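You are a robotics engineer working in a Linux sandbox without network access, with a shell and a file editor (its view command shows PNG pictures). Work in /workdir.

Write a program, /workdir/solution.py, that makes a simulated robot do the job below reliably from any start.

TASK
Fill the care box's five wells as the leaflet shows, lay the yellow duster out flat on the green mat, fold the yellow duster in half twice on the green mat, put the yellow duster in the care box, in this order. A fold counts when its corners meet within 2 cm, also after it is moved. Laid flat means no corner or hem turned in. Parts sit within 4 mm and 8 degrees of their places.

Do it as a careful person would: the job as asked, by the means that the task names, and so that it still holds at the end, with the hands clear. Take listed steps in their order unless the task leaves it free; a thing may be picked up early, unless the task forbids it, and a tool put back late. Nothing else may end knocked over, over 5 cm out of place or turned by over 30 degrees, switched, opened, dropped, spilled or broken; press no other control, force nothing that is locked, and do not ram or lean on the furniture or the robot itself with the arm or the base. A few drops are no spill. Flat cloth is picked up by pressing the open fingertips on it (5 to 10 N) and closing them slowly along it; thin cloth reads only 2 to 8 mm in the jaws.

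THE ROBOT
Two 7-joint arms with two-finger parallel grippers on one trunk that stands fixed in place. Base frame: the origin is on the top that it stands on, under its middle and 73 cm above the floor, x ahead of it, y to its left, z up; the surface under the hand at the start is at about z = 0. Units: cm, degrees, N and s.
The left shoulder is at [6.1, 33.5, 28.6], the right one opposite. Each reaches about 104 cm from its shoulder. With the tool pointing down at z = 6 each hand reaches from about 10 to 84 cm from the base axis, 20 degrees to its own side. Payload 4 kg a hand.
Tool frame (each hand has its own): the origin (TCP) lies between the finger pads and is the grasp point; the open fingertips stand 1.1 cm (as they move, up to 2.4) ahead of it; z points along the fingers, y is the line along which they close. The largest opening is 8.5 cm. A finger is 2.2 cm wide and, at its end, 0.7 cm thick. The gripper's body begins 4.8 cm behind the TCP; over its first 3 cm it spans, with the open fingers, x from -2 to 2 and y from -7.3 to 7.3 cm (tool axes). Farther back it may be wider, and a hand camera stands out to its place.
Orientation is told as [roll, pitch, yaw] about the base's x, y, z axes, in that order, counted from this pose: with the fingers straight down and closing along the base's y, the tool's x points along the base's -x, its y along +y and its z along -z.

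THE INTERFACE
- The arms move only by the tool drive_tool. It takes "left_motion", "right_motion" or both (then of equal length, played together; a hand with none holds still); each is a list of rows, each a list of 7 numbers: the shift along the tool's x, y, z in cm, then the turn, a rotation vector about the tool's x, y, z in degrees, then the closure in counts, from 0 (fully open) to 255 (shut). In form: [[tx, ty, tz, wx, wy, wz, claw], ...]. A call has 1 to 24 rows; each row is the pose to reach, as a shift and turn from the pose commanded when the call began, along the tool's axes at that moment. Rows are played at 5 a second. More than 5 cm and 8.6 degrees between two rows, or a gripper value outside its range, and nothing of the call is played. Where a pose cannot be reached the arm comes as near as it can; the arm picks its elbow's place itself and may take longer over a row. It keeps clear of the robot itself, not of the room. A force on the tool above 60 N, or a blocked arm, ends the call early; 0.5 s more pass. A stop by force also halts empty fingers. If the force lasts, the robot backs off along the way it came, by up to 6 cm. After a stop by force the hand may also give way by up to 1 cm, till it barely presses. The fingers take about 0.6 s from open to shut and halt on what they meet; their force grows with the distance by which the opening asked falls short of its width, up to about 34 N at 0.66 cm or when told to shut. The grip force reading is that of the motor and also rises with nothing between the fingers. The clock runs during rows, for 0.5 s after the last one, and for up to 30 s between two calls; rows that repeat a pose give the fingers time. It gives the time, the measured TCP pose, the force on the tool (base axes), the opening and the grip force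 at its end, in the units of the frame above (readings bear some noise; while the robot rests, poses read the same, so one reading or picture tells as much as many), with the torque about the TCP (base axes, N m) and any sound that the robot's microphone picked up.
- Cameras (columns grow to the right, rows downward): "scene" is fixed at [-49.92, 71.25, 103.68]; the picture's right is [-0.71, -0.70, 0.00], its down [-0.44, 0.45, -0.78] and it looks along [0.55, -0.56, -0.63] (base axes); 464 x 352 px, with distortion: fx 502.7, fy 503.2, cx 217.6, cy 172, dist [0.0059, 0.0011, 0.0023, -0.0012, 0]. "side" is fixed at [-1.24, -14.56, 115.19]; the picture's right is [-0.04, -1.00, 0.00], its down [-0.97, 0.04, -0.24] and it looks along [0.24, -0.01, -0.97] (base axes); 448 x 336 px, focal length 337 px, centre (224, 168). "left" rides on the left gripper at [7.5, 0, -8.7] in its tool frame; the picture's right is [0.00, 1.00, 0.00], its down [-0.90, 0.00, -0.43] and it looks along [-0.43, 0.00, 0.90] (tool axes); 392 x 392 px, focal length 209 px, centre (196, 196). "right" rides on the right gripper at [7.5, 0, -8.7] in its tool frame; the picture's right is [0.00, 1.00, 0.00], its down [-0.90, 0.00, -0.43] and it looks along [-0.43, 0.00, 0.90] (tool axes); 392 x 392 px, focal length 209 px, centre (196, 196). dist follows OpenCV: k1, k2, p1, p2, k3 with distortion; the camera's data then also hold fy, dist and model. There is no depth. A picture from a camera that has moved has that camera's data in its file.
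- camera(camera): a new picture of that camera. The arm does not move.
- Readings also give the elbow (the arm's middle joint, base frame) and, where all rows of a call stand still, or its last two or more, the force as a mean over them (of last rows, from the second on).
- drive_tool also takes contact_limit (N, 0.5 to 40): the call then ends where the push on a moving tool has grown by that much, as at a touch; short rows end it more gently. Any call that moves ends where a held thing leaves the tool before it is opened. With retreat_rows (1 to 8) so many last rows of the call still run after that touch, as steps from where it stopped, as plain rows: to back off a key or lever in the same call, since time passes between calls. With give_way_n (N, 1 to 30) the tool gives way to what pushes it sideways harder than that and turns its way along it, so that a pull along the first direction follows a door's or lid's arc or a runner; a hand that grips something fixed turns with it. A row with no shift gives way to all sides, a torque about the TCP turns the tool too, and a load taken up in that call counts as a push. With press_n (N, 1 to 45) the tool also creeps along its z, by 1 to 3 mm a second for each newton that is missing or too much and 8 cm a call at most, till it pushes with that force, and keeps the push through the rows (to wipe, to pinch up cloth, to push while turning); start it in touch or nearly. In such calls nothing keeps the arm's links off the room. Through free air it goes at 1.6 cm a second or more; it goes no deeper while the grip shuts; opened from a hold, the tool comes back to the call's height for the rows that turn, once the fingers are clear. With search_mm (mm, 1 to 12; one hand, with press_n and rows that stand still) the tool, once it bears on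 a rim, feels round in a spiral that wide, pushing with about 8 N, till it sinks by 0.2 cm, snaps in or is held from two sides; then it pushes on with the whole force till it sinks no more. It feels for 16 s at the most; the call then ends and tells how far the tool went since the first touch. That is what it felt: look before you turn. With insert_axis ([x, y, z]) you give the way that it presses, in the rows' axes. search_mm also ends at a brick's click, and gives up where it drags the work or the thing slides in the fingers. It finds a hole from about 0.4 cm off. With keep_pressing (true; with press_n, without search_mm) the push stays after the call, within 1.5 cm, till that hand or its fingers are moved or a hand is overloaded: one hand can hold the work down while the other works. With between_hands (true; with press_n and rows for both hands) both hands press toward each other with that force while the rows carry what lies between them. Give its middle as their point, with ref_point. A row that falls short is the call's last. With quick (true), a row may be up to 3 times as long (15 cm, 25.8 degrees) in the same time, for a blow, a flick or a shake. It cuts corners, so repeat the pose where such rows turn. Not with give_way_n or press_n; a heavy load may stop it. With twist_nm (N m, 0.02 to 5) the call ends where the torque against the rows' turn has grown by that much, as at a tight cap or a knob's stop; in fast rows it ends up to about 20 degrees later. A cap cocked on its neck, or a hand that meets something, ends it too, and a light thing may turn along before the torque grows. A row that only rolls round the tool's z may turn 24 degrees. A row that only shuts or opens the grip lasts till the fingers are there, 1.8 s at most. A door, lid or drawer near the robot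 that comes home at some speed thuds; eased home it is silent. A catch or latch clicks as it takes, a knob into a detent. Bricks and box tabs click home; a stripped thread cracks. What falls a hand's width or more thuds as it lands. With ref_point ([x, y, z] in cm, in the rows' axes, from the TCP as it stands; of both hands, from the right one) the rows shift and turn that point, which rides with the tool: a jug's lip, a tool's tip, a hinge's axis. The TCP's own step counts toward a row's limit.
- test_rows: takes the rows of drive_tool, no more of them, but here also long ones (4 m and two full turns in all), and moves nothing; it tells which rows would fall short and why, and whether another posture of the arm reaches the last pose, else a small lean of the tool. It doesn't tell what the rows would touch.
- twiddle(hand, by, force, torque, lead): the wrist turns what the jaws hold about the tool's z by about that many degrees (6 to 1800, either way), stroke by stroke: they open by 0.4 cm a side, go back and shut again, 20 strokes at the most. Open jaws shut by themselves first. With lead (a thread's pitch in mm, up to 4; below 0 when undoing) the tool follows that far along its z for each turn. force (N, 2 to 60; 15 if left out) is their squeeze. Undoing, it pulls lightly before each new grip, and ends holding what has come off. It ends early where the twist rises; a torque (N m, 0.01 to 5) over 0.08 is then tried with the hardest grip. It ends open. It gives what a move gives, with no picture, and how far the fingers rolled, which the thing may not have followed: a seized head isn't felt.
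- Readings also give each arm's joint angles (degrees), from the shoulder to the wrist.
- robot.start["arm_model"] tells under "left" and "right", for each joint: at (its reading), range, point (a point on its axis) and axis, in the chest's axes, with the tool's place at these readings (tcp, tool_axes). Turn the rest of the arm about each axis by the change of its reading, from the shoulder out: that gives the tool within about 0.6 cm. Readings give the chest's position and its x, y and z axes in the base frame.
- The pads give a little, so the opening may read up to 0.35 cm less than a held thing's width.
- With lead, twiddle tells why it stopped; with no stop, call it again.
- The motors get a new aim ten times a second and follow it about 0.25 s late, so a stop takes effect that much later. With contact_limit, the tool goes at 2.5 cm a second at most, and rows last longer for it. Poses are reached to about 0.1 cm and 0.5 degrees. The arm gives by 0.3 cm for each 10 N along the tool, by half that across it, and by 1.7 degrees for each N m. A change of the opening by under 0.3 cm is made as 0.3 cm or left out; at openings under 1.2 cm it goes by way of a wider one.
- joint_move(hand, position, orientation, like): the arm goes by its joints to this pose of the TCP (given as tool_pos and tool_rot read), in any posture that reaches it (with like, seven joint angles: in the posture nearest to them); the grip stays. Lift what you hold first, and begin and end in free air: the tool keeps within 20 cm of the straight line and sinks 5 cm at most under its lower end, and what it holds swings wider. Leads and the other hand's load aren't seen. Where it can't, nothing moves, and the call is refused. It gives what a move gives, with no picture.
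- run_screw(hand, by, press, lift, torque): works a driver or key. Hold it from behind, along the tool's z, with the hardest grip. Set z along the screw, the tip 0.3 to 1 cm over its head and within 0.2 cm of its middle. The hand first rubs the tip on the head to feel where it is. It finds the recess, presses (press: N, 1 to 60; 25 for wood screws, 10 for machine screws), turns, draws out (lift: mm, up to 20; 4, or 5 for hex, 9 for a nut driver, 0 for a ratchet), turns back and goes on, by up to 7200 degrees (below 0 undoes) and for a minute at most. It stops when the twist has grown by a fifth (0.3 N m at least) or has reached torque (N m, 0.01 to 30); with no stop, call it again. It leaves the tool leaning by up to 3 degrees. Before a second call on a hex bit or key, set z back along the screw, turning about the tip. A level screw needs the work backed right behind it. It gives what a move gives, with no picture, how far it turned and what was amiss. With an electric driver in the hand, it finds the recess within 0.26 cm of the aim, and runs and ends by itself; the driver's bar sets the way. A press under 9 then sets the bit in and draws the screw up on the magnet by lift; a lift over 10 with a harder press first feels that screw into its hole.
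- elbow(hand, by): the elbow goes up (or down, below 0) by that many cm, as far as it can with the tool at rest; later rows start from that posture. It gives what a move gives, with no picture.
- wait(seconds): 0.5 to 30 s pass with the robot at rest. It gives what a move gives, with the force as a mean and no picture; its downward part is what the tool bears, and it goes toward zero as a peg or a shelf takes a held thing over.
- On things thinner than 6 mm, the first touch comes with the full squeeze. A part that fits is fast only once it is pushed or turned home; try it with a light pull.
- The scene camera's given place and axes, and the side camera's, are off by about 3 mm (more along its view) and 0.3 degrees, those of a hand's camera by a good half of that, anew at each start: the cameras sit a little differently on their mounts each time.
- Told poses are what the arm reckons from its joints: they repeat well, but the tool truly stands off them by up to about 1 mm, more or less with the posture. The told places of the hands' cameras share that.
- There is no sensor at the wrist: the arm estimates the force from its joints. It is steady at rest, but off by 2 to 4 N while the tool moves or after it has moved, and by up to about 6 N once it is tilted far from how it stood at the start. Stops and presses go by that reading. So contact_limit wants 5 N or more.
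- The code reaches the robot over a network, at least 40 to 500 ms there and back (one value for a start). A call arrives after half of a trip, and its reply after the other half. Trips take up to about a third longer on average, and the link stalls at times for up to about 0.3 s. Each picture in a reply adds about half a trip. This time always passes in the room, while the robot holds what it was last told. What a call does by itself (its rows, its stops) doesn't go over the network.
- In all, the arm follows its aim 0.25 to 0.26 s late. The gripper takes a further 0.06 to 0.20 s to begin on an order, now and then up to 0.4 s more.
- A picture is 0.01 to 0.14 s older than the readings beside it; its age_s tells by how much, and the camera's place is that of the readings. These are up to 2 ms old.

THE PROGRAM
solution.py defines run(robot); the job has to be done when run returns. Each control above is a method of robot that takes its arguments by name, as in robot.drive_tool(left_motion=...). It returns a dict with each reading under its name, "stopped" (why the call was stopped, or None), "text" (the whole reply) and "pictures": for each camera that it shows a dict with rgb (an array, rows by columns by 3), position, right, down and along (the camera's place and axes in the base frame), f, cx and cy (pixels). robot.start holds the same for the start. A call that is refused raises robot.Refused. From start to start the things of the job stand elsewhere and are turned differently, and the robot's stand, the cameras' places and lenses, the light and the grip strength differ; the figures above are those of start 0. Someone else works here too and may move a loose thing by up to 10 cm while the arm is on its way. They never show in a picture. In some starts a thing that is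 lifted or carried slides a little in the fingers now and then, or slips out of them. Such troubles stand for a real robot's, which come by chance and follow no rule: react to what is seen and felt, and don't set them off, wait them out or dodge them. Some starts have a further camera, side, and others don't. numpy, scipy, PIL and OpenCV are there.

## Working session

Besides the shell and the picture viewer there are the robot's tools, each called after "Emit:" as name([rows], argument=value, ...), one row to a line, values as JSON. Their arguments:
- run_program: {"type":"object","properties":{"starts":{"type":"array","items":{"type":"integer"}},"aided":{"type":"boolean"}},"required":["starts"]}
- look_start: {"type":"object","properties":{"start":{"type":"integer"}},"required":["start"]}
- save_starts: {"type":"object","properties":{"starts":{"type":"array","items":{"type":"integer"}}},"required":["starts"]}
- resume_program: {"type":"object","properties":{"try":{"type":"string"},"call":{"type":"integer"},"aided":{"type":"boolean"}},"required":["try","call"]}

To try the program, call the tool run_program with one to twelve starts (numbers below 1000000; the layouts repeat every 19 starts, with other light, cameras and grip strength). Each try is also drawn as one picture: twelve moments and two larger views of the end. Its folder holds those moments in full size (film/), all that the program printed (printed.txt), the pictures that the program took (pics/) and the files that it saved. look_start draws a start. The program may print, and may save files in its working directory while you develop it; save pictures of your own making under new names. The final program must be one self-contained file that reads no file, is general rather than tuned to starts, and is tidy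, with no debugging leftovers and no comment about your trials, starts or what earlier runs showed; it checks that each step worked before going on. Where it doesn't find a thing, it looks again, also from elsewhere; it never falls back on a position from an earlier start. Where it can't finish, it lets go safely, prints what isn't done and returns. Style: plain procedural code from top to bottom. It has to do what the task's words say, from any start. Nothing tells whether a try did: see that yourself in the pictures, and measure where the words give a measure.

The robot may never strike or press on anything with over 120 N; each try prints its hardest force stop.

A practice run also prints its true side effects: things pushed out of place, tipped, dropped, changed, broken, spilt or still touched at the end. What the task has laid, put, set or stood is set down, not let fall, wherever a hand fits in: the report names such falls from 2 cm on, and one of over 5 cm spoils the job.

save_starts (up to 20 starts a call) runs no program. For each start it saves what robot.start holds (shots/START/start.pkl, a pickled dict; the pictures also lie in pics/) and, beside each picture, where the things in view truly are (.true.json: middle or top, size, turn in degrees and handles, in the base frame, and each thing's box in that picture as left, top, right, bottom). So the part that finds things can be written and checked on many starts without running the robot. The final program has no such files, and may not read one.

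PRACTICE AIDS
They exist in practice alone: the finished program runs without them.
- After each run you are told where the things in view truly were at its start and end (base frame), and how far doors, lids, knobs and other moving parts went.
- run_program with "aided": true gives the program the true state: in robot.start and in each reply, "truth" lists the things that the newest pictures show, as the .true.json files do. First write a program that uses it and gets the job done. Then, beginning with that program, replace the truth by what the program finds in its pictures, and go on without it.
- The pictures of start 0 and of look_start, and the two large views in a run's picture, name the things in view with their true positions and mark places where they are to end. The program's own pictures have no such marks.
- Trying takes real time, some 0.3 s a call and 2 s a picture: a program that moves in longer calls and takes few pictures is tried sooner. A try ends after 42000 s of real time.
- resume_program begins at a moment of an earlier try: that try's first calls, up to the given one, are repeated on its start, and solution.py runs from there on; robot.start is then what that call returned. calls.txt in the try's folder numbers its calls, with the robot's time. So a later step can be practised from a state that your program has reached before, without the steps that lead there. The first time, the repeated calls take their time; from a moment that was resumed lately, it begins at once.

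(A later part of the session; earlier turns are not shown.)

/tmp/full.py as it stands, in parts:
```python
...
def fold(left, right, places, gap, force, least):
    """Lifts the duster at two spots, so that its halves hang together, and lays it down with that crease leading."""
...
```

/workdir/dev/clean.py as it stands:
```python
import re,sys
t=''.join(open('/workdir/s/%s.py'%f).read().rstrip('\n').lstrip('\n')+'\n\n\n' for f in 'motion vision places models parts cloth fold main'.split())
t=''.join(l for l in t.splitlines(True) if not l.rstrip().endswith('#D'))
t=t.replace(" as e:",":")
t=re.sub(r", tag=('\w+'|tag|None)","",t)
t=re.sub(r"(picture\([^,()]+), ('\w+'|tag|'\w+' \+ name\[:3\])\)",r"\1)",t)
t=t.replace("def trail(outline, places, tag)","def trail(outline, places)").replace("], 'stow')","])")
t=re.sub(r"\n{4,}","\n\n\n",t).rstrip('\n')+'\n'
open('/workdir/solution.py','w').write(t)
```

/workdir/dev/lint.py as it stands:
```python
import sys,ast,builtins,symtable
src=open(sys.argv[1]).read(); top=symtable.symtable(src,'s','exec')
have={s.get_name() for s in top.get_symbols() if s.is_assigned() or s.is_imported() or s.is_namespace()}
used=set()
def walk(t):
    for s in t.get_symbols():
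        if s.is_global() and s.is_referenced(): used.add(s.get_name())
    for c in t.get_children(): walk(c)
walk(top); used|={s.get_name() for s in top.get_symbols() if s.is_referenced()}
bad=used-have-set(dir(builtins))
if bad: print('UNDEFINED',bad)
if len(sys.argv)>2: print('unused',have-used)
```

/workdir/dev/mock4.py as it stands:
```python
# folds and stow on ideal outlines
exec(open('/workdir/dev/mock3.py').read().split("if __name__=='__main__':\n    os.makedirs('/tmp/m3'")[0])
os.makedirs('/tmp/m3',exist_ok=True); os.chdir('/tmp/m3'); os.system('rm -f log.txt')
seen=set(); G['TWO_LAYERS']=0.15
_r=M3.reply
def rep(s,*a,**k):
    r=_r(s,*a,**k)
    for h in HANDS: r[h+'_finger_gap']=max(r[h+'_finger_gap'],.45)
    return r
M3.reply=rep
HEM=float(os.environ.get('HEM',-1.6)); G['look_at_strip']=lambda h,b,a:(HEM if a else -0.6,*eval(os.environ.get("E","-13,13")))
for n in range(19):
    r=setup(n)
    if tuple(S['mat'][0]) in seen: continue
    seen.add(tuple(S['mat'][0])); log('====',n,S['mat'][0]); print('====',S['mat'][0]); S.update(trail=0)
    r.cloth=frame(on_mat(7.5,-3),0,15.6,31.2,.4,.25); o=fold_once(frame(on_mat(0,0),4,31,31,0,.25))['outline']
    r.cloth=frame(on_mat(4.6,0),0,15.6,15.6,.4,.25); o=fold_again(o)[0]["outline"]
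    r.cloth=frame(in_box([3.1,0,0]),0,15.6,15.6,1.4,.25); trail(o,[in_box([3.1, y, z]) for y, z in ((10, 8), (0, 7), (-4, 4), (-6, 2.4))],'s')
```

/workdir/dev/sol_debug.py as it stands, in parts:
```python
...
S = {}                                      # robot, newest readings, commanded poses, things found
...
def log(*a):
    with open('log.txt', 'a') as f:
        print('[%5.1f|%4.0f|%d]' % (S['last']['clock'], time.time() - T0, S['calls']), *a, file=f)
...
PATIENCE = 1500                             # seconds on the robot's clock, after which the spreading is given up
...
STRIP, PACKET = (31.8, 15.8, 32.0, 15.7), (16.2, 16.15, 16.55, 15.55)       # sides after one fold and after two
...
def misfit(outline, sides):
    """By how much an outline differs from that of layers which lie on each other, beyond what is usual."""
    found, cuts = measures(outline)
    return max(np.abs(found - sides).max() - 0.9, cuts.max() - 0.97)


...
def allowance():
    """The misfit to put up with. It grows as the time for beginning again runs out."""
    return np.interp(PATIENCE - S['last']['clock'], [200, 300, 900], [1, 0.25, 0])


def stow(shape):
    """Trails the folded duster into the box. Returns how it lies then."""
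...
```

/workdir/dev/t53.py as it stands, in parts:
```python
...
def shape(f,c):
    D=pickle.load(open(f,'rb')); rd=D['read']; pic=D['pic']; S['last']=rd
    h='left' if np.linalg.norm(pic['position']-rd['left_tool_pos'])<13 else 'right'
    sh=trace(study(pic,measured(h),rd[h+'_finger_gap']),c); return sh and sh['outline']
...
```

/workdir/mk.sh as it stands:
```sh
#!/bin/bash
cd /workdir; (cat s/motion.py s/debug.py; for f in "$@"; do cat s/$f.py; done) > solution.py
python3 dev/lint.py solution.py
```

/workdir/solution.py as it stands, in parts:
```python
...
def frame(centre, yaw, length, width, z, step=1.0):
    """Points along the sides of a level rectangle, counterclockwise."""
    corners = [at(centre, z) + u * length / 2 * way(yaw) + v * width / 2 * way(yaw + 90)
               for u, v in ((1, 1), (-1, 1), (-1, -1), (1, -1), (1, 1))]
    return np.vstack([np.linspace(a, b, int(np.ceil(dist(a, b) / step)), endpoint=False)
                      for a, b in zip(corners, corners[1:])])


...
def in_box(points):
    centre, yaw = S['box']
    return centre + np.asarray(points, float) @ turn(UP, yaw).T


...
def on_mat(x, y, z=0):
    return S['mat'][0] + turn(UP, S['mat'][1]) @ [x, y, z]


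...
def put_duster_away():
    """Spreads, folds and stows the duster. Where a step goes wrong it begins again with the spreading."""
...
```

```bash
cd /workdir; cat s/fold.py s/main.py; grep -n "PATIENCE\|allowance" s/cloth.py
```

```text
# ---------------------------------------------------------------- folding and stowing the duster

STRIP, PACKET = (31.8, 15.8, 32.0, 15.7), (16.2, 16.15, 16.55, 15.55)       # sides after one fold and after two


def crease_way(end, toward, length):
    """Places through which a hanging crease goes, so that the hems below it brush the mat before they come down."""
    return [at(end - s * way(toward), z) for s, z in ((28, length + 2.3), (27, length + 0.5), (10, length - 4.1), (3, 2.6), (0, end[2]))]


def lay_crease(plan, trail):
    """Lifts the pinched duster, so that its halves hang together, and lays it down with that crease leading."""
    du('ridge')  #D
    swing(plan['grips'], plan['lift'], step=3.2, hold=1)
    du('hang')  #D
    lay(plan['grips'], plan['lay'], plan.get('slant', 0))
    du('laid')  #D
    S.update(held=[measured(hand)[0] for hand in HANDS], trail=trail)


def fold_once(outline):
    """Folds the flat duster across. The middle of each side is measured from the hem that was not pinched."""
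    far_left, near_left, near_right, far_right = corners(outline)
    sense = -np.sign(way(S['trail'])[0])
    left, right = ((far + near) / 2 + unit(far - near) * (sense * max(0, SIDE - dist(far, near)) / 2 - 0.25)
                   for far, near in ((far_left, near_left), (far_right, near_right)))
    inward, closing = 2 * unit(right - left), heading(left - right) - 90
    spots = {'left': (on_cloth(left + inward), closing, 5), 'right': (on_cloth(right - inward), closing, 5)}
    reach = max(11, NEAREST + 34 - S['mat'][0][0])
    plan = first_reached((plan for x, y in ((reach, -3), (reach - 0.7, -1.5), (reach, 1)) for margin in (6, 9)
                          for plan in lay_plans(spots, crease_way(on_mat(x, y, 1.1), 0, 14.3), wrap(-closing), 0.2, margin)), 4.6)
    if plan and take_cloth(plan['poses'], (left + right) / 2, 4.6, 10):
        lay_crease(plan, 180)
        release(HANDS, 5)
    return look_at_duster(on_mat(reach - 6.4, -2), 38, tag='fold1')


def crease_plan(left, right, yaw, more):
    """The plan by which two hands that face each other fold the strip."""
    middle, places = at(left + right, 0) / 2, crease_way(on_mat(4.6, -8, 2.4), -90, 12.7)
    return dict(cost=0, slant=42, grips={'left': (at(left - middle, 0), yaw), 'right': (at(right - middle, 0), yaw + 180)},
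                lift=[(place, spin, more) for place, spin, _ in lift_keys(middle, places[0], -yaw)],
                lay=[(place, -yaw, more) for place in places[1:]])


def look_at_strip(hand, inward, aside):
    """From a hand's fingertips: how far inward the strip begins, about so far aside, and how far it reaches to either side."""
    pic, (p, R) = picture(hand, 'arch'), measured(hand)
    steps, asides = np.arange(-6, 6, 0.1), np.arange(-16, 16.01, 0.1)
    places = at(p + TIP * R[:, 2], 0.4) + steps[:, None, None] * inward + asides[:, None] * np.cross(UP, inward)
    cloth = sample(yellow(pic['rgb']) * pic['open'], project(pic, places)) > 0.5
    covered = asides[cloth[steps < 4].sum(axis=0) > 2]
    edge = min(steps[cloth[:, np.abs(np.abs(asides) - aside) < 1.5].sum(axis=1) > 2], default=6)
    log('ARCH', hand, 'edge %.1f' % edge, covered[[0, -1]] if len(covered) else None)  #D
    return edge, min(covered, default=0), max(covered, default=SIDE)


def raise_arch(yaw):
    """Pinches the crease under the left hand, draws it back a little and lifts it. Returns where it is held then, or None."""
    back, (p, R) = way(yaw), S['aim']['left']
    pose = p - np.clip(look_at_strip('left', -back, 0)[0] + 0.9, -0.3, 0.7) * back, R
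    move({'left': [pose]}, step=1, hold=1)
    picture('left', 'down_l')  #D
    if not take_cloth({'left': pose}, p + 9 * back, 4.4, 7, TWO_LAYERS):
        return None
    picture('left', 'ridge_l')  #D
    (p, R), (beyond, axes) = measured('left'), S['aim']['right']
    tip = p + TIP * R[:, 2] + 1.45 * back
    move({'left': [at_tips(at(tip, z), downward(yaw, tilt)) for z, tilt in ((2.6, -9), (6.2, -11))],
          'right': [(beyond + draw * back, axes) for draw in (1, 2.3)]}, step=1, hold=1)
    du('arch')  #D
    return tip


def take_arch(back):
    """Shuts the right hand on both layers of the arch. Returns the shift that this took."""
    hem, low, high = look_at_strip('right', back, 5.5)
    p, R = S['aim']['right']
    shift = np.clip(hem + 1.9, -1, 3.8) * back + np.clip(0.35 * (low + high), -0.6, 0.4) * np.cross(UP, back)
    move({'right': [(p + shift - z * UP, R) for z in (0, 0.5)]}, step=1.5, hold=1)
    stay(['right'], [claw(4), claw(2.5), claw(1.3), SHUT, SHUT])
    return shift


def fold_again(outline):
    """Folds the strip in half. Returns how it lies then, and how unevenly it was held.

    The left hand lifts the middle of the crease. That raises both layers of the open side in an arch between the open
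    fingers of the right hand, which takes it by its faces.
    """
    far_left, near_left, near_right, far_right = corners(outline)
    far, near = (far_left + far_right) / 2, (near_left + near_right) / 2
    yaw = heading(far - near)
    back, aside, axes = way(yaw), way(yaw + 90), downward(yaw + 180, -20)
    left, right = at(far - 1.25 * back + 0.25 * aside, 0.5), at(near + 1.8 * back + 0.15 * aside, 1.2)
    poses = {'left': at_tips(left, downward(yaw, -9)), 'right': at_tips(right, axes)}
    plan = dict(crease_plan(left, right, yaw, 0), poses=poses)
    if reach_down(plan, 4.4) or repose('right', (poses['right'][0] + [-4, -20, 20], axes)) and reach_down(plan, 4.4):
        move({'right': [(*poses['right'], claw(5.8))]}, hold=1)
        left = raise_arch(yaw)
        if left is not None:
            shift = take_arch(back)
            if holds_cloth(HANDS):
                uneven = abs(sum(look_at_strip('right', back, 5.5)[1:])) + (reading('right', 'finger_gap') < TWO_LAYERS)
                log('UNEVEN %.1f' % uneven, [reading(h, 'finger_gap') for h in HANDS])  #D
                lay_crease(crease_plan(left, right + 2.3 * back + shift, yaw, 0.6 + 0.7 * shift @ back), 90)
                log('GAPS', [reading(h, 'finger_gap') for h in HANDS]); picture('right', 'laid_r')  #D
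                release(HANDS, 4)
                return look_at_duster(on_mat(3, -4, 0.7), 30, 'right', tag='fold2'), uneven
        release(HANDS, 4)
    return look_at_duster(on_mat(4, -2), 42, tag='fold2'), SIDE


def misfit(outline, sides):
    """By how much an outline differs from that of layers which lie on each other, beyond what is usual."""
    found, cuts = measures(outline)
    return max(np.abs(found - sides).max() - 0.9, cuts.max() - 0.97)


def trail(outline, places, tag):
    """Takes the packet by the middle of its second crease and trails it through places, which also squares its layers."""
    _, _, near_right, far_right = corners(outline)
    yaw = heading(far_right - near_right)
    place = on_cloth((far_right + near_right) / 2 + 0.85 * way(yaw + 90), 3)
    plan = dict(cost=0, poses={'right': leaning('right', place, yaw, 7 * way(yaw - 90))}, grips={'right': (ORIGIN, yaw)},
                lift=[(at(place, 6), 0, 0)], lay=[(p, S['box'][1] - yaw, 0) for p in places])
    if reach_down(plan, 3.1):
        pinch(['right'], 3.1, 8, {'right': way(yaw + 90)})
        du('taken'); picture('right', 'ridge_s')  #D
        if reading('right', 'finger_gap') > 0.34:
            swing(plan['grips'], plan['lift'] + plan['lay'], step=2.5)
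            du('carried'); picture('right', 'carried')  #D
            place = places[-1]
        release(['right'], 5)
    return look_at_duster(at(place + 6 * way(90), floor_under(place[None])[0] + 0.55), 32, 'right', tag=tag)


def lies_in_box(outline):
    local = (outline - in_box([3.1, 0, 0])) @ turn(UP, S['box'][1])
    return (np.abs(local[:, :2]) < [10.3, 11.9]).all()


def allowance():
    """The misfit to put up with. It grows as the time for beginning again runs out."""
    return np.interp(PATIENCE - S['last']['clock'], [200, 300, 900], [1, 0.25, 0])


def stow(shape):
    """Trails the folded duster into the box. Returns how it lies then."""
    for _ in range(3):
        if lies_on_mat(shape['outline']) and misfit(shape['outline'], PACKET) < allowance() + 0.2:
            shape = trail(shape['outline'], [in_box([3.1, y, z]) for y, z in ((10, 8), (0, 7), (-4, 4), (-6, 2.4))], 'stow')
            pairs('stow')  #D
    return shape


def put_duster_away():
    """Spreads, folds and stows the duster. Where a step goes wrong it begins again with the spreading."""
    shape = look_at_duster(on_mat(-8, 33), 46, tag='heap')
    S.update(held=[], trail=90)
    while True:
        S['done'] = 1
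        outline = spread(shape)
        log('RESULT flat')  #D
        S['done'] = 2
        shape = fold_once(outline)
        pairs('fold1'); log('MISFIT %.2f' % misfit(shape['outline'], STRIP))  #D
        if misfit(shape['outline'], STRIP) > allowance():
            continue
        shape, uneven = fold_again(shape['outline'])
        pairs('fold2'); log('MISFIT %.2f' % misfit(shape['outline'], PACKET))  #D
        if max(misfit(shape['outline'], PACKET), uneven - 1.05) < allowance():
            shape = stow(shape)
            log('MISFIT %.2f' % misfit(shape['outline'], PACKET))  #D
            if lies_in_box(shape['outline']) and misfit(shape['outline'], PACKET) < allowance() + 0.35:
                if max(misfit(shape['outline'], PACKET) - 0.35, uneven - 1.05) > 0.3:
                    raise Failed('the duster is in the box, but its corners seem not to meet')
                return
        S['held'] = list(corners(shape['outline'])[[0, 2, 3]])


# ---------------------------------------------------------------- the job

STEPS = ('fill the wells', 'lay the duster out flat', 'fold it twice', 'put it in the box')


def let_go_safely():
    """Lowers whatever a hand still holds till it rests, opens the hand and lifts it clear."""
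    for hand in HANDS:
        p, R = S['aim'][hand] = measured(hand)
        gap = reading(hand, 'finger_gap')
        if S['claw'][hand] == SHUT and gap > THIN:
            move({hand: [(at(p, TIP + 1), R)]}, step=0.5, contact_limit=6)
            let_go(hand, min(gap + 2, 8.5))
        move({hand: [raised(S['aim'][hand], 20)]})


def run(robot):
    begin(robot)
    try:
        fill_wells()
        put_duster_away()
        log('DONE')  #D
    except (Failed, robot.Refused) as trouble:
        log('FAILED', trouble)  #D
        print(f"Not done: {', '.join(STEPS[S['done']:])} ({trouble}).")
        let_go_safely()
7:PATIENCE = 1500                             # seconds on the robot's clock, after which the spreading is given up
580:def flatten(shape, allowance):
587:        even = bool(tried) and sides.min() > 30.1 - allowance and area(outline) > 945 - 25 * allowance
588:        square = cuts[worst] < 0.93 + allowance / 3
617:    while S['last']['clock'] < PATIENCE:
```

```bash
cd /workdir; for d in runs/069_*; do python3 - $d <<'E'
import sys,re
L=[(float(m[1]),float(m[2]),m[3]) for m in (re.match(r'\[\s*([\d.]+)\|\s*(\d+)\|\d+\] (.*)',l) for l in open(sys.argv[1]+'/log.txt')) if m]
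c=[l for l in L if 'heap' in l[2]]; c=c[0] if c else L[0]
print(sys.argv[1][-3:],'cloth from',c[:2],'end',L[-1][:2],'ratio %.1f'%((L[-1][1]-c[1])/(L[-1][0]-c[0])),[(l[0],l[2][7:12]) for l in L if l[2].startswith('RESULT')],L[-1][2][:20])
E
done; for d in runs/068_*; do echo $d $(tail -1 $d/calls.txt | cut -c1-60) $(stat -c %y $d/solution.py | cut -c12-19) $(stat -c %y $d/calls.txt | cut -c12-19); done; sed -n 575,635p s/cloth.py
```

```text
147 cloth from (25.1, 71.0) end (359.6, 2870.0) ratio 8.4 [(264.4, 'flat'), (297.2, 'fold1'), (359.6, 'fold2')] FAILED time
148 cloth from (188.2, 532.0) end (440.3, 2678.0) ratio 8.5 [(332.0, 'flat'), (362.2, 'fold1'), (424.2, 'fold2'), (440.3, 'stow ')] DONE
149 cloth from (308.8, 824.0) end (538.0, 2730.0) ratio 8.3 [(447.5, 'flat'), (478.8, 'fold1'), (538.0, 'fold2')] FAILED time
150 cloth from (6.0, 23.0) end (233.4, 575.0) ratio 2.4 [] FAILED the jar does 
151 cloth from (26.3, 70.0) end (488.4, 3142.0) ratio 6.6 [(388.8, 'flat'), (419.9, 'fold1'), (471.9, 'fold2'), (488.4, 'stow ')] DONE
152 cloth from (32.1, 79.0) end (468.7, 3101.0) ratio 6.9 [(329.4, 'flat'), (366.2, 'fold1'), (447.8, 'fold2'), (468.7, 'stow ')] DONE
153 cloth from (30.0, 73.0) end (370.6, 2604.0) ratio 7.4 [(206.3, 'flat'), (234.9, 'fold1'), (287.4, 'fold2')] FAILED time
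154 cloth from (221.8, 593.0) end (510.6, 2770.0) ratio 7.5 [(473.5, 'flat'), (510.6, 'fold1')] FAILED time
155 cloth from (383.0, 991.0) end (664.5, 3100.0) ratio 7.5 [(544.7, 'flat'), (579.7, 'fold1'), (641.6, 'fold2'), (664.5, 'stow ')] DONE
156 cloth from (219.0, 587.0) end (645.4, 3267.0) ratio 6.3 [] FAILED time
157 cloth from (285.8, 750.0) end (544.6, 2788.0) ratio 7.9 [(432.7, 'flat'), (459.8, 'fold1'), (526.4, 'fold2'), (544.6, 'stow ')] DONE
158 cloth from (28.8, 70.0) end (269.5, 1909.0) ratio 7.6 [(168.6, 'flat'), (194.9, 'fold1'), (251.7, 'fold2'), (269.5, 'stow ')] DONE
runs/068_start135 397 713.5 s drive_tool 18:06:11 00:00:00
runs/068_start136 274 552.7 s camera 18:05:27 00:00:00
runs/068_start137 248 509.3 s camera 18:06:12 00:00:00
runs/068_start138 258 507.0 s camera 18:06:06 00:00:00
runs/068_start139 339 655.4 s drive_tool 18:05:23 00:00:00
runs/068_start140 324 652.2 s drive_tool 18:06:07 00:00:00
runs/068_start141 254 508.0 s camera 18:05:22 00:00:00
runs/068_start142 349 656.2 s drive_tool 18:06:12 00:00:00
runs/068_start143 230 441.4 s camera 18:05:23 00:00:00
runs/068_start144 316 654.5 s drive_tool 18:05:26 00:00:00
runs/068_start145 807 1039.9 s drive_tool 18:06:11 00:00:00
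runs/068_start146 264 443.8 s drive_tool 18:05:27 00:00:00
    S.update(held=[measured(hand)[0] for hand in HANDS], trail=plan['toward'] + 180, missed=[],
             repeats=(S['repeats'] if abs(plan['lift'][-1][1]) < 40 else 0) + 1)
    return True


def flatten(shape, allowance):
    """Smooths a duster that is nearly flat, and mends what little is left. Returns how it lies then and whether that will do."""
    crimped, tried = set(), []
    while True:
        outline = shape['outline']
        sides, cuts = measures(outline)
        worst = int(cuts.argmax())
        even = bool(tried) and sides.min() > 30.1 - allowance and area(outline) > 945 - 25 * allowance
        square = cuts[worst] < 0.93 + allowance / 3
        if even and square and lies_on_mat(outline):
            return shape, True
        if sides.min() < 28.5 or area(outline) < 905 or cuts[worst] > 4:
            return shape, False
        if even and square and tried.count('slide') < 2:
            log('SLIDE')  #D
            slide_onto_mat(outline)
            tried.append('slide')
        elif tried and not square and tried.count(worst) < 2:
            log('UNROLL', worst)  #D
            unroll(outline, worst, 1 + 0.7 * tried.count(worst))
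            tried.append(worst)
        elif tried.count('smooth') < 2:
            smooth_corners(outline, crimped)
            tried.append('smooth')
        else:
            return shape, False
        shape = look_at_duster(on_mat(0, 0), tag='smooth')


def spread(shape):
    """Lays the duster out flat on the mat. Returns its outline.

    Where a lay brings no gain the jaws had several layers, so the next one takes another bite.
    """
    S.update(missed=[], repeats=0)
    bites = ((4.2, 7, 0.3), (2.8, 5, 0), (3, 4, 1.2))
    lays, smoothings, stalls = 0, 0, 2 * (0.45 < area(shape['outline']) / SIDE ** 2 < 0.6)
    while S['last']['clock'] < PATIENCE:
        if area(shape['outline']) > 905 and measures(shape['outline'])[0].min() > 28.5:
            shape, flat = flatten(shape, min(0.15 * smoothings, 0.8))
            if flat:
                return shape['outline']
            smoothings += 1
        if AIDED() and time.time() - T0 > LIMIT: raise Failed('time')  #D
        share = area(shape['outline']) / SIDE ** 2
        hang = share < 0.45 and lays % 4 == 0 or len(S['missed']) > 4
        done = drag_out(shape) if hang else lay_out(shape, *(bites[stalls % 3] if share < 0.7 else (4.2, 7, -0.1)))
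        if not done:
            S['missed'] += [ORIGIN]
        elif hang:
            S['missed'] = []
        lays = lays + done if share < 0.45 else 1
        shape = look_at_duster(on_mat(2, 5 * hang) if done else rectangle(shape['outline'])[0], tag='op')
        stalls = 0 if hang or area(shape['outline']) / SIDE ** 2 > share + 0.15 else stalls + 1
    raise Failed('the duster does not come to lie flat or does not stay folded')
```

```bash
cd /workdir; python3 - <<'E'
import re
p='s/cloth.py'; t=open(p).read()
t=re.sub(r"PATIENCE = 1500 +# seconds.*", "PATIENCE = 950                              # seconds of work on the duster, after which the spreading is given up", t)
t=t.replace("while S['last']['clock'] < PATIENCE:","while S['last']['clock'] - S['began'] < PATIENCE:")
open(p,'w').write(t)
p='s/fold.py'; t=open(p).read()
old=t[t.index('def allowance():'):t.index('def stow(')]
t=t.replace(old,'''def allowance():
    """The misfit to put up with. It grows slowly with the time spent, and at once when none is left to begin again."""
    spent = S['last']['clock'] - S['began']
    return min(spent / 4000, 0.25) if spent < PATIENCE - 160 else 1


''')
t=t.replace("S.update(held=[], trail=90)\n    while True:","S.update(held=[], trail=90, began=S['last']['clock'])\n    while True:")
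t=t.replace("if misfit(shape['outline'], STRIP) > allowance():","if misfit(shape['outline'], STRIP) > allowance() + 0.1:")
t=t.replace("uneven - 1.05","uneven - 1.15")
open(p,'w').write(t)
E
grep -n "began\|PATIENCE\|1\.15" s/cloth.py s/fold.py
./mk.sh vision places models parts cloth fold main; cp solution.py dev/sol_debug.py
(timeout 200 python3 dev/mock4.py 2>&1 | tail -15) & (timeout 200 python3 dev/mock2.py 3 0 2>&1 | tail -5); wait
```

```text
s/cloth.py:7:PATIENCE = 950                              # seconds of work on the duster, after which the spreading is given up
s/cloth.py:617:    while S['last']['clock'] - S['began'] < PATIENCE:
s/fold.py:145:    spent = S['last']['clock'] - S['began']
s/fold.py:146:    return min(spent / 4000, 0.25) if spent < PATIENCE - 160 else 1
s/fold.py:161:    S.update(held=[], trail=90, began=S['last']['clock'])
s/fold.py:173:        if max(misfit(shape['outline'], PACKET), uneven - 1.15) < allowance():
s/fold.py:177:                if max(misfit(shape['outline'], PACKET) - 0.35, uneven - 1.15) > 0.3:
3 done 186 cpu 9 {'jar': [-10.1, 4.0, 3.2], 'bottle': [-10.1, 9.2, 6.1], 'green pot': [-10.1, -1.2, 3.6], 'blue pot': [-10.1, -5.6, 3.6], 'cork': [-10.1, -9.8, 4.3]}
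==== [39.5  8.5  0. ]
==== [39.5 13.5  0. ]
==== [39.5 23.5  0. ]
==== [39.5 33.5  0. ]
ROOM 1.141226131152127 72.10000000000039
==== [34.5 28.5  0. ]
ROOM 0.6006068537148934 71.10000000000038
ROOM 0.8960667751190652 94.40000000000063
==== [34.5 18.5  0. ]
==== [39.5 18.5  0. ]
```

```bash
cd /workdir; python3 dev/clean.py; python3 dev/lint.py solution.py; grep -n "tag\b\|log('\|du(\|show(\|T0\|pickle\|truth\|'seat_\|'arch'\|AIDED\|#D\|open(" solution.py; wc -l solution.py; mkdir -p bak/s_070; cp s/*.py solution.py bak/s_070/; cat dev/mock4.py | head -40; grep -n "picture(" solution.py; python3 -c "import ast;ast.parse(open('solution.py').read())"; sed -n 1,60p solution.py
```

```text
1986 solution.py
# folds and stow on ideal outlines
exec(open('/workdir/dev/mock3.py').read().split("if __name__=='__main__':\n    os.makedirs('/tmp/m3'")[0])
os.makedirs('/tmp/m3',exist_ok=True); os.chdir('/tmp/m3'); os.system('rm -f log.txt')
seen=set(); G['TWO_LAYERS']=0.15
_r=M3.reply
def rep(s,*a,**k):
    r=_r(s,*a,**k)
    for h in HANDS: r[h+'_finger_gap']=max(r[h+'_finger_gap'],.45)
    return r
M3.reply=rep
HEM=float(os.environ.get('HEM',-1.6)); G['look_at_strip']=lambda h,b,a:(HEM if a else -0.6,*eval(os.environ.get("E","-13,13")))
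for n in range(19):
    r=setup(n)
    if tuple(S['mat'][0]) in seen: continue
    seen.add(tuple(S['mat'][0])); log('====',n,S['mat'][0]); print('====',S['mat'][0]); S.update(trail=0)
    r.cloth=frame(on_mat(7.5,-3),0,15.6,31.2,.4,.25); o=fold_once(frame(on_mat(0,0),4,31,31,0,.25))['outline']
    r.cloth=frame(on_mat(4.6,0),0,15.6,15.6,.4,.25); o=fold_again(o)[0]["outline"]
    r.cloth=frame(in_box([3.1,0,0]),0,15.6,15.6,1.4,.25); trail(o,[in_box([3.1, y, z]) for y, z in ((10, 8), (0, 7), (-4, 4), (-6, 2.4))],'s')
297:def picture(hand):
894:    return picture(hand) if travel(hand, pose) else None
933:        pics += [picture(hand) for hand in HANDS]
945:        pic = picture('right')
967:        pics.append(picture(hand))
983:    pic = picture(hand)
1062:    pic = picture(hand)
1121:        if stands_in_well(name, index, picture(hand)) or not unseated({name: index}):
1297:        shape = pose and travel(hand, pose) and trace(picture(hand), centre, z)
1665:    shape = trace(picture(hand), below)
1841:    pic, (p, R) = picture(hand), measured(hand)
"""Fills the care box's wells, spreads the duster, folds it twice and puts it in the box."""
from itertools import product

import cv2
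import numpy as np
from scipy import ndimage, spatial
from scipy.spatial.transform import Rotation as Rot

UP = np.array([0.0, 0.0, 1.0])
HANDS = ('left', 'right')
SHOULDER = {'left': np.array([6.0, 33.0, 28.6]), 'right': np.array([6.0, -33.0, 28.6])}
UPPER_ARM, FOREARM, WRIST = 42.1, 31.4, 30.95
TIP = 2.35                                  # fingertips ahead of the TCP, jaws half shut or less
EYE = np.array([7.5, 0.0, -8.7])            # hand camera in the tool frame
ZERO_POSE = np.diag([-1.0, 1.0, -1.0])
SHUT = 255

S = {}                                      # robot, newest readings, commanded poses, things found


class Failed(Exception):
    """A step could not be done."""


# ---------------------------------------------------------------- geometry

def unit(v):
    return np.asarray(v, float) / np.linalg.norm(v)


def wrap(angle):
    return (angle + 180) % 360 - 180


def heading(v):
    return float(np.degrees(np.arctan2(v[1], v[0])))


def way(angle):
    return np.array([np.cos(np.radians(angle)), np.sin(np.radians(angle)), 0.0])


def at(p, z):
    return np.array([p[0], p[1], z], float)


def dist(a, b):
    return float(np.hypot(a[0] - b[0], a[1] - b[1]))


def turn(axis, angle):
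    return Rot.from_rotvec(unit(axis) * angle, degrees=True).as_matrix()


def downward(yaw, tilt=0):
    """Tool axes with the camera on the side yaw, the fingers tilted toward that side about their closing line."""
    c, s = np.cos(np.radians(tilt)), np.sin(np.radians(tilt))
    return np.stack([c * way(yaw) + s * UP, way(yaw - 90), s * way(yaw) - c * UP], axis=1)
```

```bash
cd /workdir; cat dev/lint.py | head -30; python3 - <<'E'
import numpy as np, importlib.util
sp=importlib.util.spec_from_file_location('s','solution.py'); s=importlib.util.module_from_spec(sp); sp.loader.exec_module(s)
s.S.update(last={'clock':300.},mat=(np.array([39.5,23.5,0]),0.),box=(np.array([41,-13.5,0]),0.))
sq=lambda c,a,b:dict(outline=s.frame(c,0,a,b,.4,.25))
s.look_at_duster=lambda *a,**k:sq(s.on_mat(0,0),31,31)
def spread(sh): s.S['last']['clock']+=200; print('spread',s.S['last']['clock'],s.allowance()); return sh['outline']
s.spread=spread; s.fold_once=lambda o:sq(s.on_mat(7,-3),15.8,31.8)
U=iter((2,2,1.2)); s.fold_again=lambda o:(sq(s.on_mat(4,0),16,16),next(U))
s.trail=lambda *a:sq(s.in_box([3.1,0,0]),16,16)
print(s.put_duster_away(), s.S['done'])
E
sed -n 1835,1986p solution.py
```

```text
import sys,ast,builtins,symtable
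src=open(sys.argv[1]).read(); top=symtable.symtable(src,'s','exec')
have={s.get_name() for s in top.get_symbols() if s.is_assigned() or s.is_imported() or s.is_namespace()}
used=set()
def walk(t):
    for s in t.get_symbols():
        if s.is_global() and s.is_referenced(): used.add(s.get_name())
    for c in t.get_children(): walk(c)
walk(top); used|={s.get_name() for s in top.get_symbols() if s.is_referenced()}
bad=used-have-set(dir(builtins))
if bad: print('UNDEFINED',bad)
if len(sys.argv)>2: print('unused',have-used)
spread 500.0 0.05
spread 700.0 0.1
spread 900.0 0.15
None 2
                lift=[(place, spin, more) for place, spin, _ in lift_keys(middle, places[0], -yaw)],
                lay=[(place, -yaw, more) for place in places[1:]])


def look_at_strip(hand, inward, aside):
    """From a hand's fingertips: how far inward the strip begins, about so far aside, and how far it reaches to either side."""
    pic, (p, R) = picture(hand), measured(hand)
    steps, asides = np.arange(-6, 6, 0.1), np.arange(-16, 16.01, 0.1)
    places = at(p + TIP * R[:, 2], 0.4) + steps[:, None, None] * inward + asides[:, None] * np.cross(UP, inward)
    cloth = sample(yellow(pic['rgb']) * pic['open'], project(pic, places)) > 0.5
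    covered = asides[cloth[steps < 4].sum(axis=0) > 2]
    edge = min(steps[cloth[:, np.abs(np.abs(asides) - aside) < 1.5].sum(axis=1) > 2], default=6)
    return edge, min(covered, default=0), max(covered, default=SIDE)


def raise_arch(yaw):
    """Pinches the crease under the left hand, draws it back a little and lifts it. Returns where it is held then, or None."""
    back, (p, R) = way(yaw), S['aim']['left']
    pose = p - np.clip(look_at_strip('left', -back, 0)[0] + 0.9, -0.3, 0.7) * back, R
    move({'left': [pose]}, step=1, hold=1)
    if not take_cloth({'left': pose}, p + 9 * back, 4.4, 7, TWO_LAYERS):
        return None
    (p, R), (beyond, axes) = measured('left'), S['aim']['right']
    tip = p + TIP * R[:, 2] + 1.45 * back
    move({'left': [at_tips(at(tip, z), downward(yaw, tilt)) for z, tilt in ((2.6, -9), (6.2, -11))],
          'right': [(beyond + draw * back, axes) for draw in (1, 2.3)]}, step=1, hold=1)
    return tip


def take_arch(back):
    """Shuts the right hand on both layers of the arch. Returns the shift that this took."""
    hem, low, high = look_at_strip('right', back, 5.5)
    p, R = S['aim']['right']
    shift = np.clip(hem + 1.9, -1, 3.8) * back + np.clip(0.35 * (low + high), -0.6, 0.4) * np.cross(UP, back)
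    move({'right': [(p + shift - z * UP, R) for z in (0, 0.5)]}, step=1.5, hold=1)
    stay(['right'], [claw(4), claw(2.5), claw(1.3), SHUT, SHUT])
    return shift


def fold_again(outline):
    """Folds the strip in half. Returns how it lies then, and how unevenly it was held.

    The left hand lifts the middle of the crease. That raises both layers of the open side in an arch between the open
    fingers of the right hand, which takes it by its faces.
    """
    far_left, near_left, near_right, far_right = corners(outline)
    far, near = (far_left + far_right) / 2, (near_left + near_right) / 2
    yaw = heading(far - near)
    back, aside, axes = way(yaw), way(yaw + 90), downward(yaw + 180, -20)
    left, right = at(far - 1.25 * back + 0.25 * aside, 0.5), at(near + 1.8 * back + 0.15 * aside, 1.2)
    poses = {'left': at_tips(left, downward(yaw, -9)), 'right': at_tips(right, axes)}
    plan = dict(crease_plan(left, right, yaw, 0), poses=poses)
    if reach_down(plan, 4.4) or repose('right', (poses['right'][0] + [-4, -20, 20], axes)) and reach_down(plan, 4.4):
        move({'right': [(*poses['right'], claw(5.8))]}, hold=1)
        left = raise_arch(yaw)
        if left is not None:
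            shift = take_arch(back)
            if holds_cloth(HANDS):
                uneven = abs(sum(look_at_strip('right', back, 5.5)[1:])) + (reading('right', 'finger_gap') < TWO_LAYERS)
                lay_crease(crease_plan(left, right + 2.3 * back + shift, yaw, 0.6 + 0.7 * shift @ back), 90)
                release(HANDS, 4)
                return look_at_duster(on_mat(3, -4, 0.7), 30, 'right'), uneven
        release(HANDS, 4)
    return look_at_duster(on_mat(4, -2), 42), SIDE


def misfit(outline, sides):
    """By how much an outline differs from that of layers which lie on each other, beyond what is usual."""
    found, cuts = measures(outline)
    return max(np.abs(found - sides).max() - 0.9, cuts.max() - 0.97)


def trail(outline, places):
    """Takes the packet by the middle of its second crease and trails it through places, which also squares its layers."""
    _, _, near_right, far_right = corners(outline)
    yaw = heading(far_right - near_right)
    place = on_cloth((far_right + near_right) / 2 + 0.85 * way(yaw + 90), 3)
    plan = dict(cost=0, poses={'right': leaning('right', place, yaw, 7 * way(yaw - 90))}, grips={'right': (ORIGIN, yaw)},
                lift=[(at(place, 6), 0, 0)], lay=[(p, S['box'][1] - yaw, 0) for p in places])
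    if reach_down(plan, 3.1):
        pinch(['right'], 3.1, 8, {'right': way(yaw + 90)})
        if reading('right', 'finger_gap') > 0.34:
            swing(plan['grips'], plan['lift'] + plan['lay'], step=2.5)
            place = places[-1]
        release(['right'], 5)
    return look_at_duster(at(place + 6 * way(90), floor_under(place[None])[0] + 0.55), 32, 'right')


def lies_in_box(outline):
    local = (outline - in_box([3.1, 0, 0])) @ turn(UP, S['box'][1])
    return (np.abs(local[:, :2]) < [10.3, 11.9]).all()


def allowance():
    """The misfit to put up with. It grows slowly with the time spent, and at once when none is left to begin again."""
    spent = S['last']['clock'] - S['began']
    return min(spent / 4000, 0.25) if spent < PATIENCE - 160 else 1


def stow(shape):
    """Trails the folded duster into the box. Returns how it lies then."""
    for _ in range(3):
        if lies_on_mat(shape['outline']) and misfit(shape['outline'], PACKET) < allowance() + 0.2:
            shape = trail(shape['outline'], [in_box([3.1, y, z]) for y, z in ((10, 8), (0, 7), (-4, 4), (-6, 2.4))])
    return shape


def put_duster_away():
    """Spreads, folds and stows the duster. Where a step goes wrong it begins again with the spreading."""
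    shape = look_at_duster(on_mat(-8, 33), 46)
    S.update(held=[], trail=90, began=S['last']['clock'])
    while True:
        S['done'] = 1
        outline = spread(shape)
        S['done'] = 2
        shape = fold_once(outline)
        if misfit(shape['outline'], STRIP) > allowance() + 0.1:
            continue
        shape, uneven = fold_again(shape['outline'])
        if max(misfit(shape['outline'], PACKET), uneven - 1.15) < allowance():
            shape = stow(shape)
            if lies_in_box(shape['outline']) and misfit(shape['outline'], PACKET) < allowance() + 0.35:
                if max(misfit(shape['outline'], PACKET) - 0.35, uneven - 1.15) > 0.3:
                    raise Failed('the duster is in the box, but its corners seem not to meet')
                return
        S['held'] = list(corners(shape['outline'])[[0, 2, 3]])


# ---------------------------------------------------------------- the job

STEPS = ('fill the wells', 'lay the duster out flat', 'fold it twice', 'put it in the box')


def let_go_safely():
    """Lowers whatever a hand still holds till it rests, opens the hand and lifts it clear."""
    for hand in HANDS:
        p, R = S['aim'][hand] = measured(hand)
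        gap = reading(hand, 'finger_gap')
        if S['claw'][hand] == SHUT and gap > THIN:
            move({hand: [(at(p, TIP + 1), R)]}, step=0.5, contact_limit=6)
            let_go(hand, min(gap + 2, 8.5))
        move({hand: [raised(S['aim'][hand], 20)]})


def run(robot):
    begin(robot)
    try:
        fill_wells()
        put_duster_away()
    except (Failed, robot.Refused) as trouble:
        print(f"Not done: {', '.join(STEPS[S['done']:])} ({trouble}).")
        let_go_safely()
```

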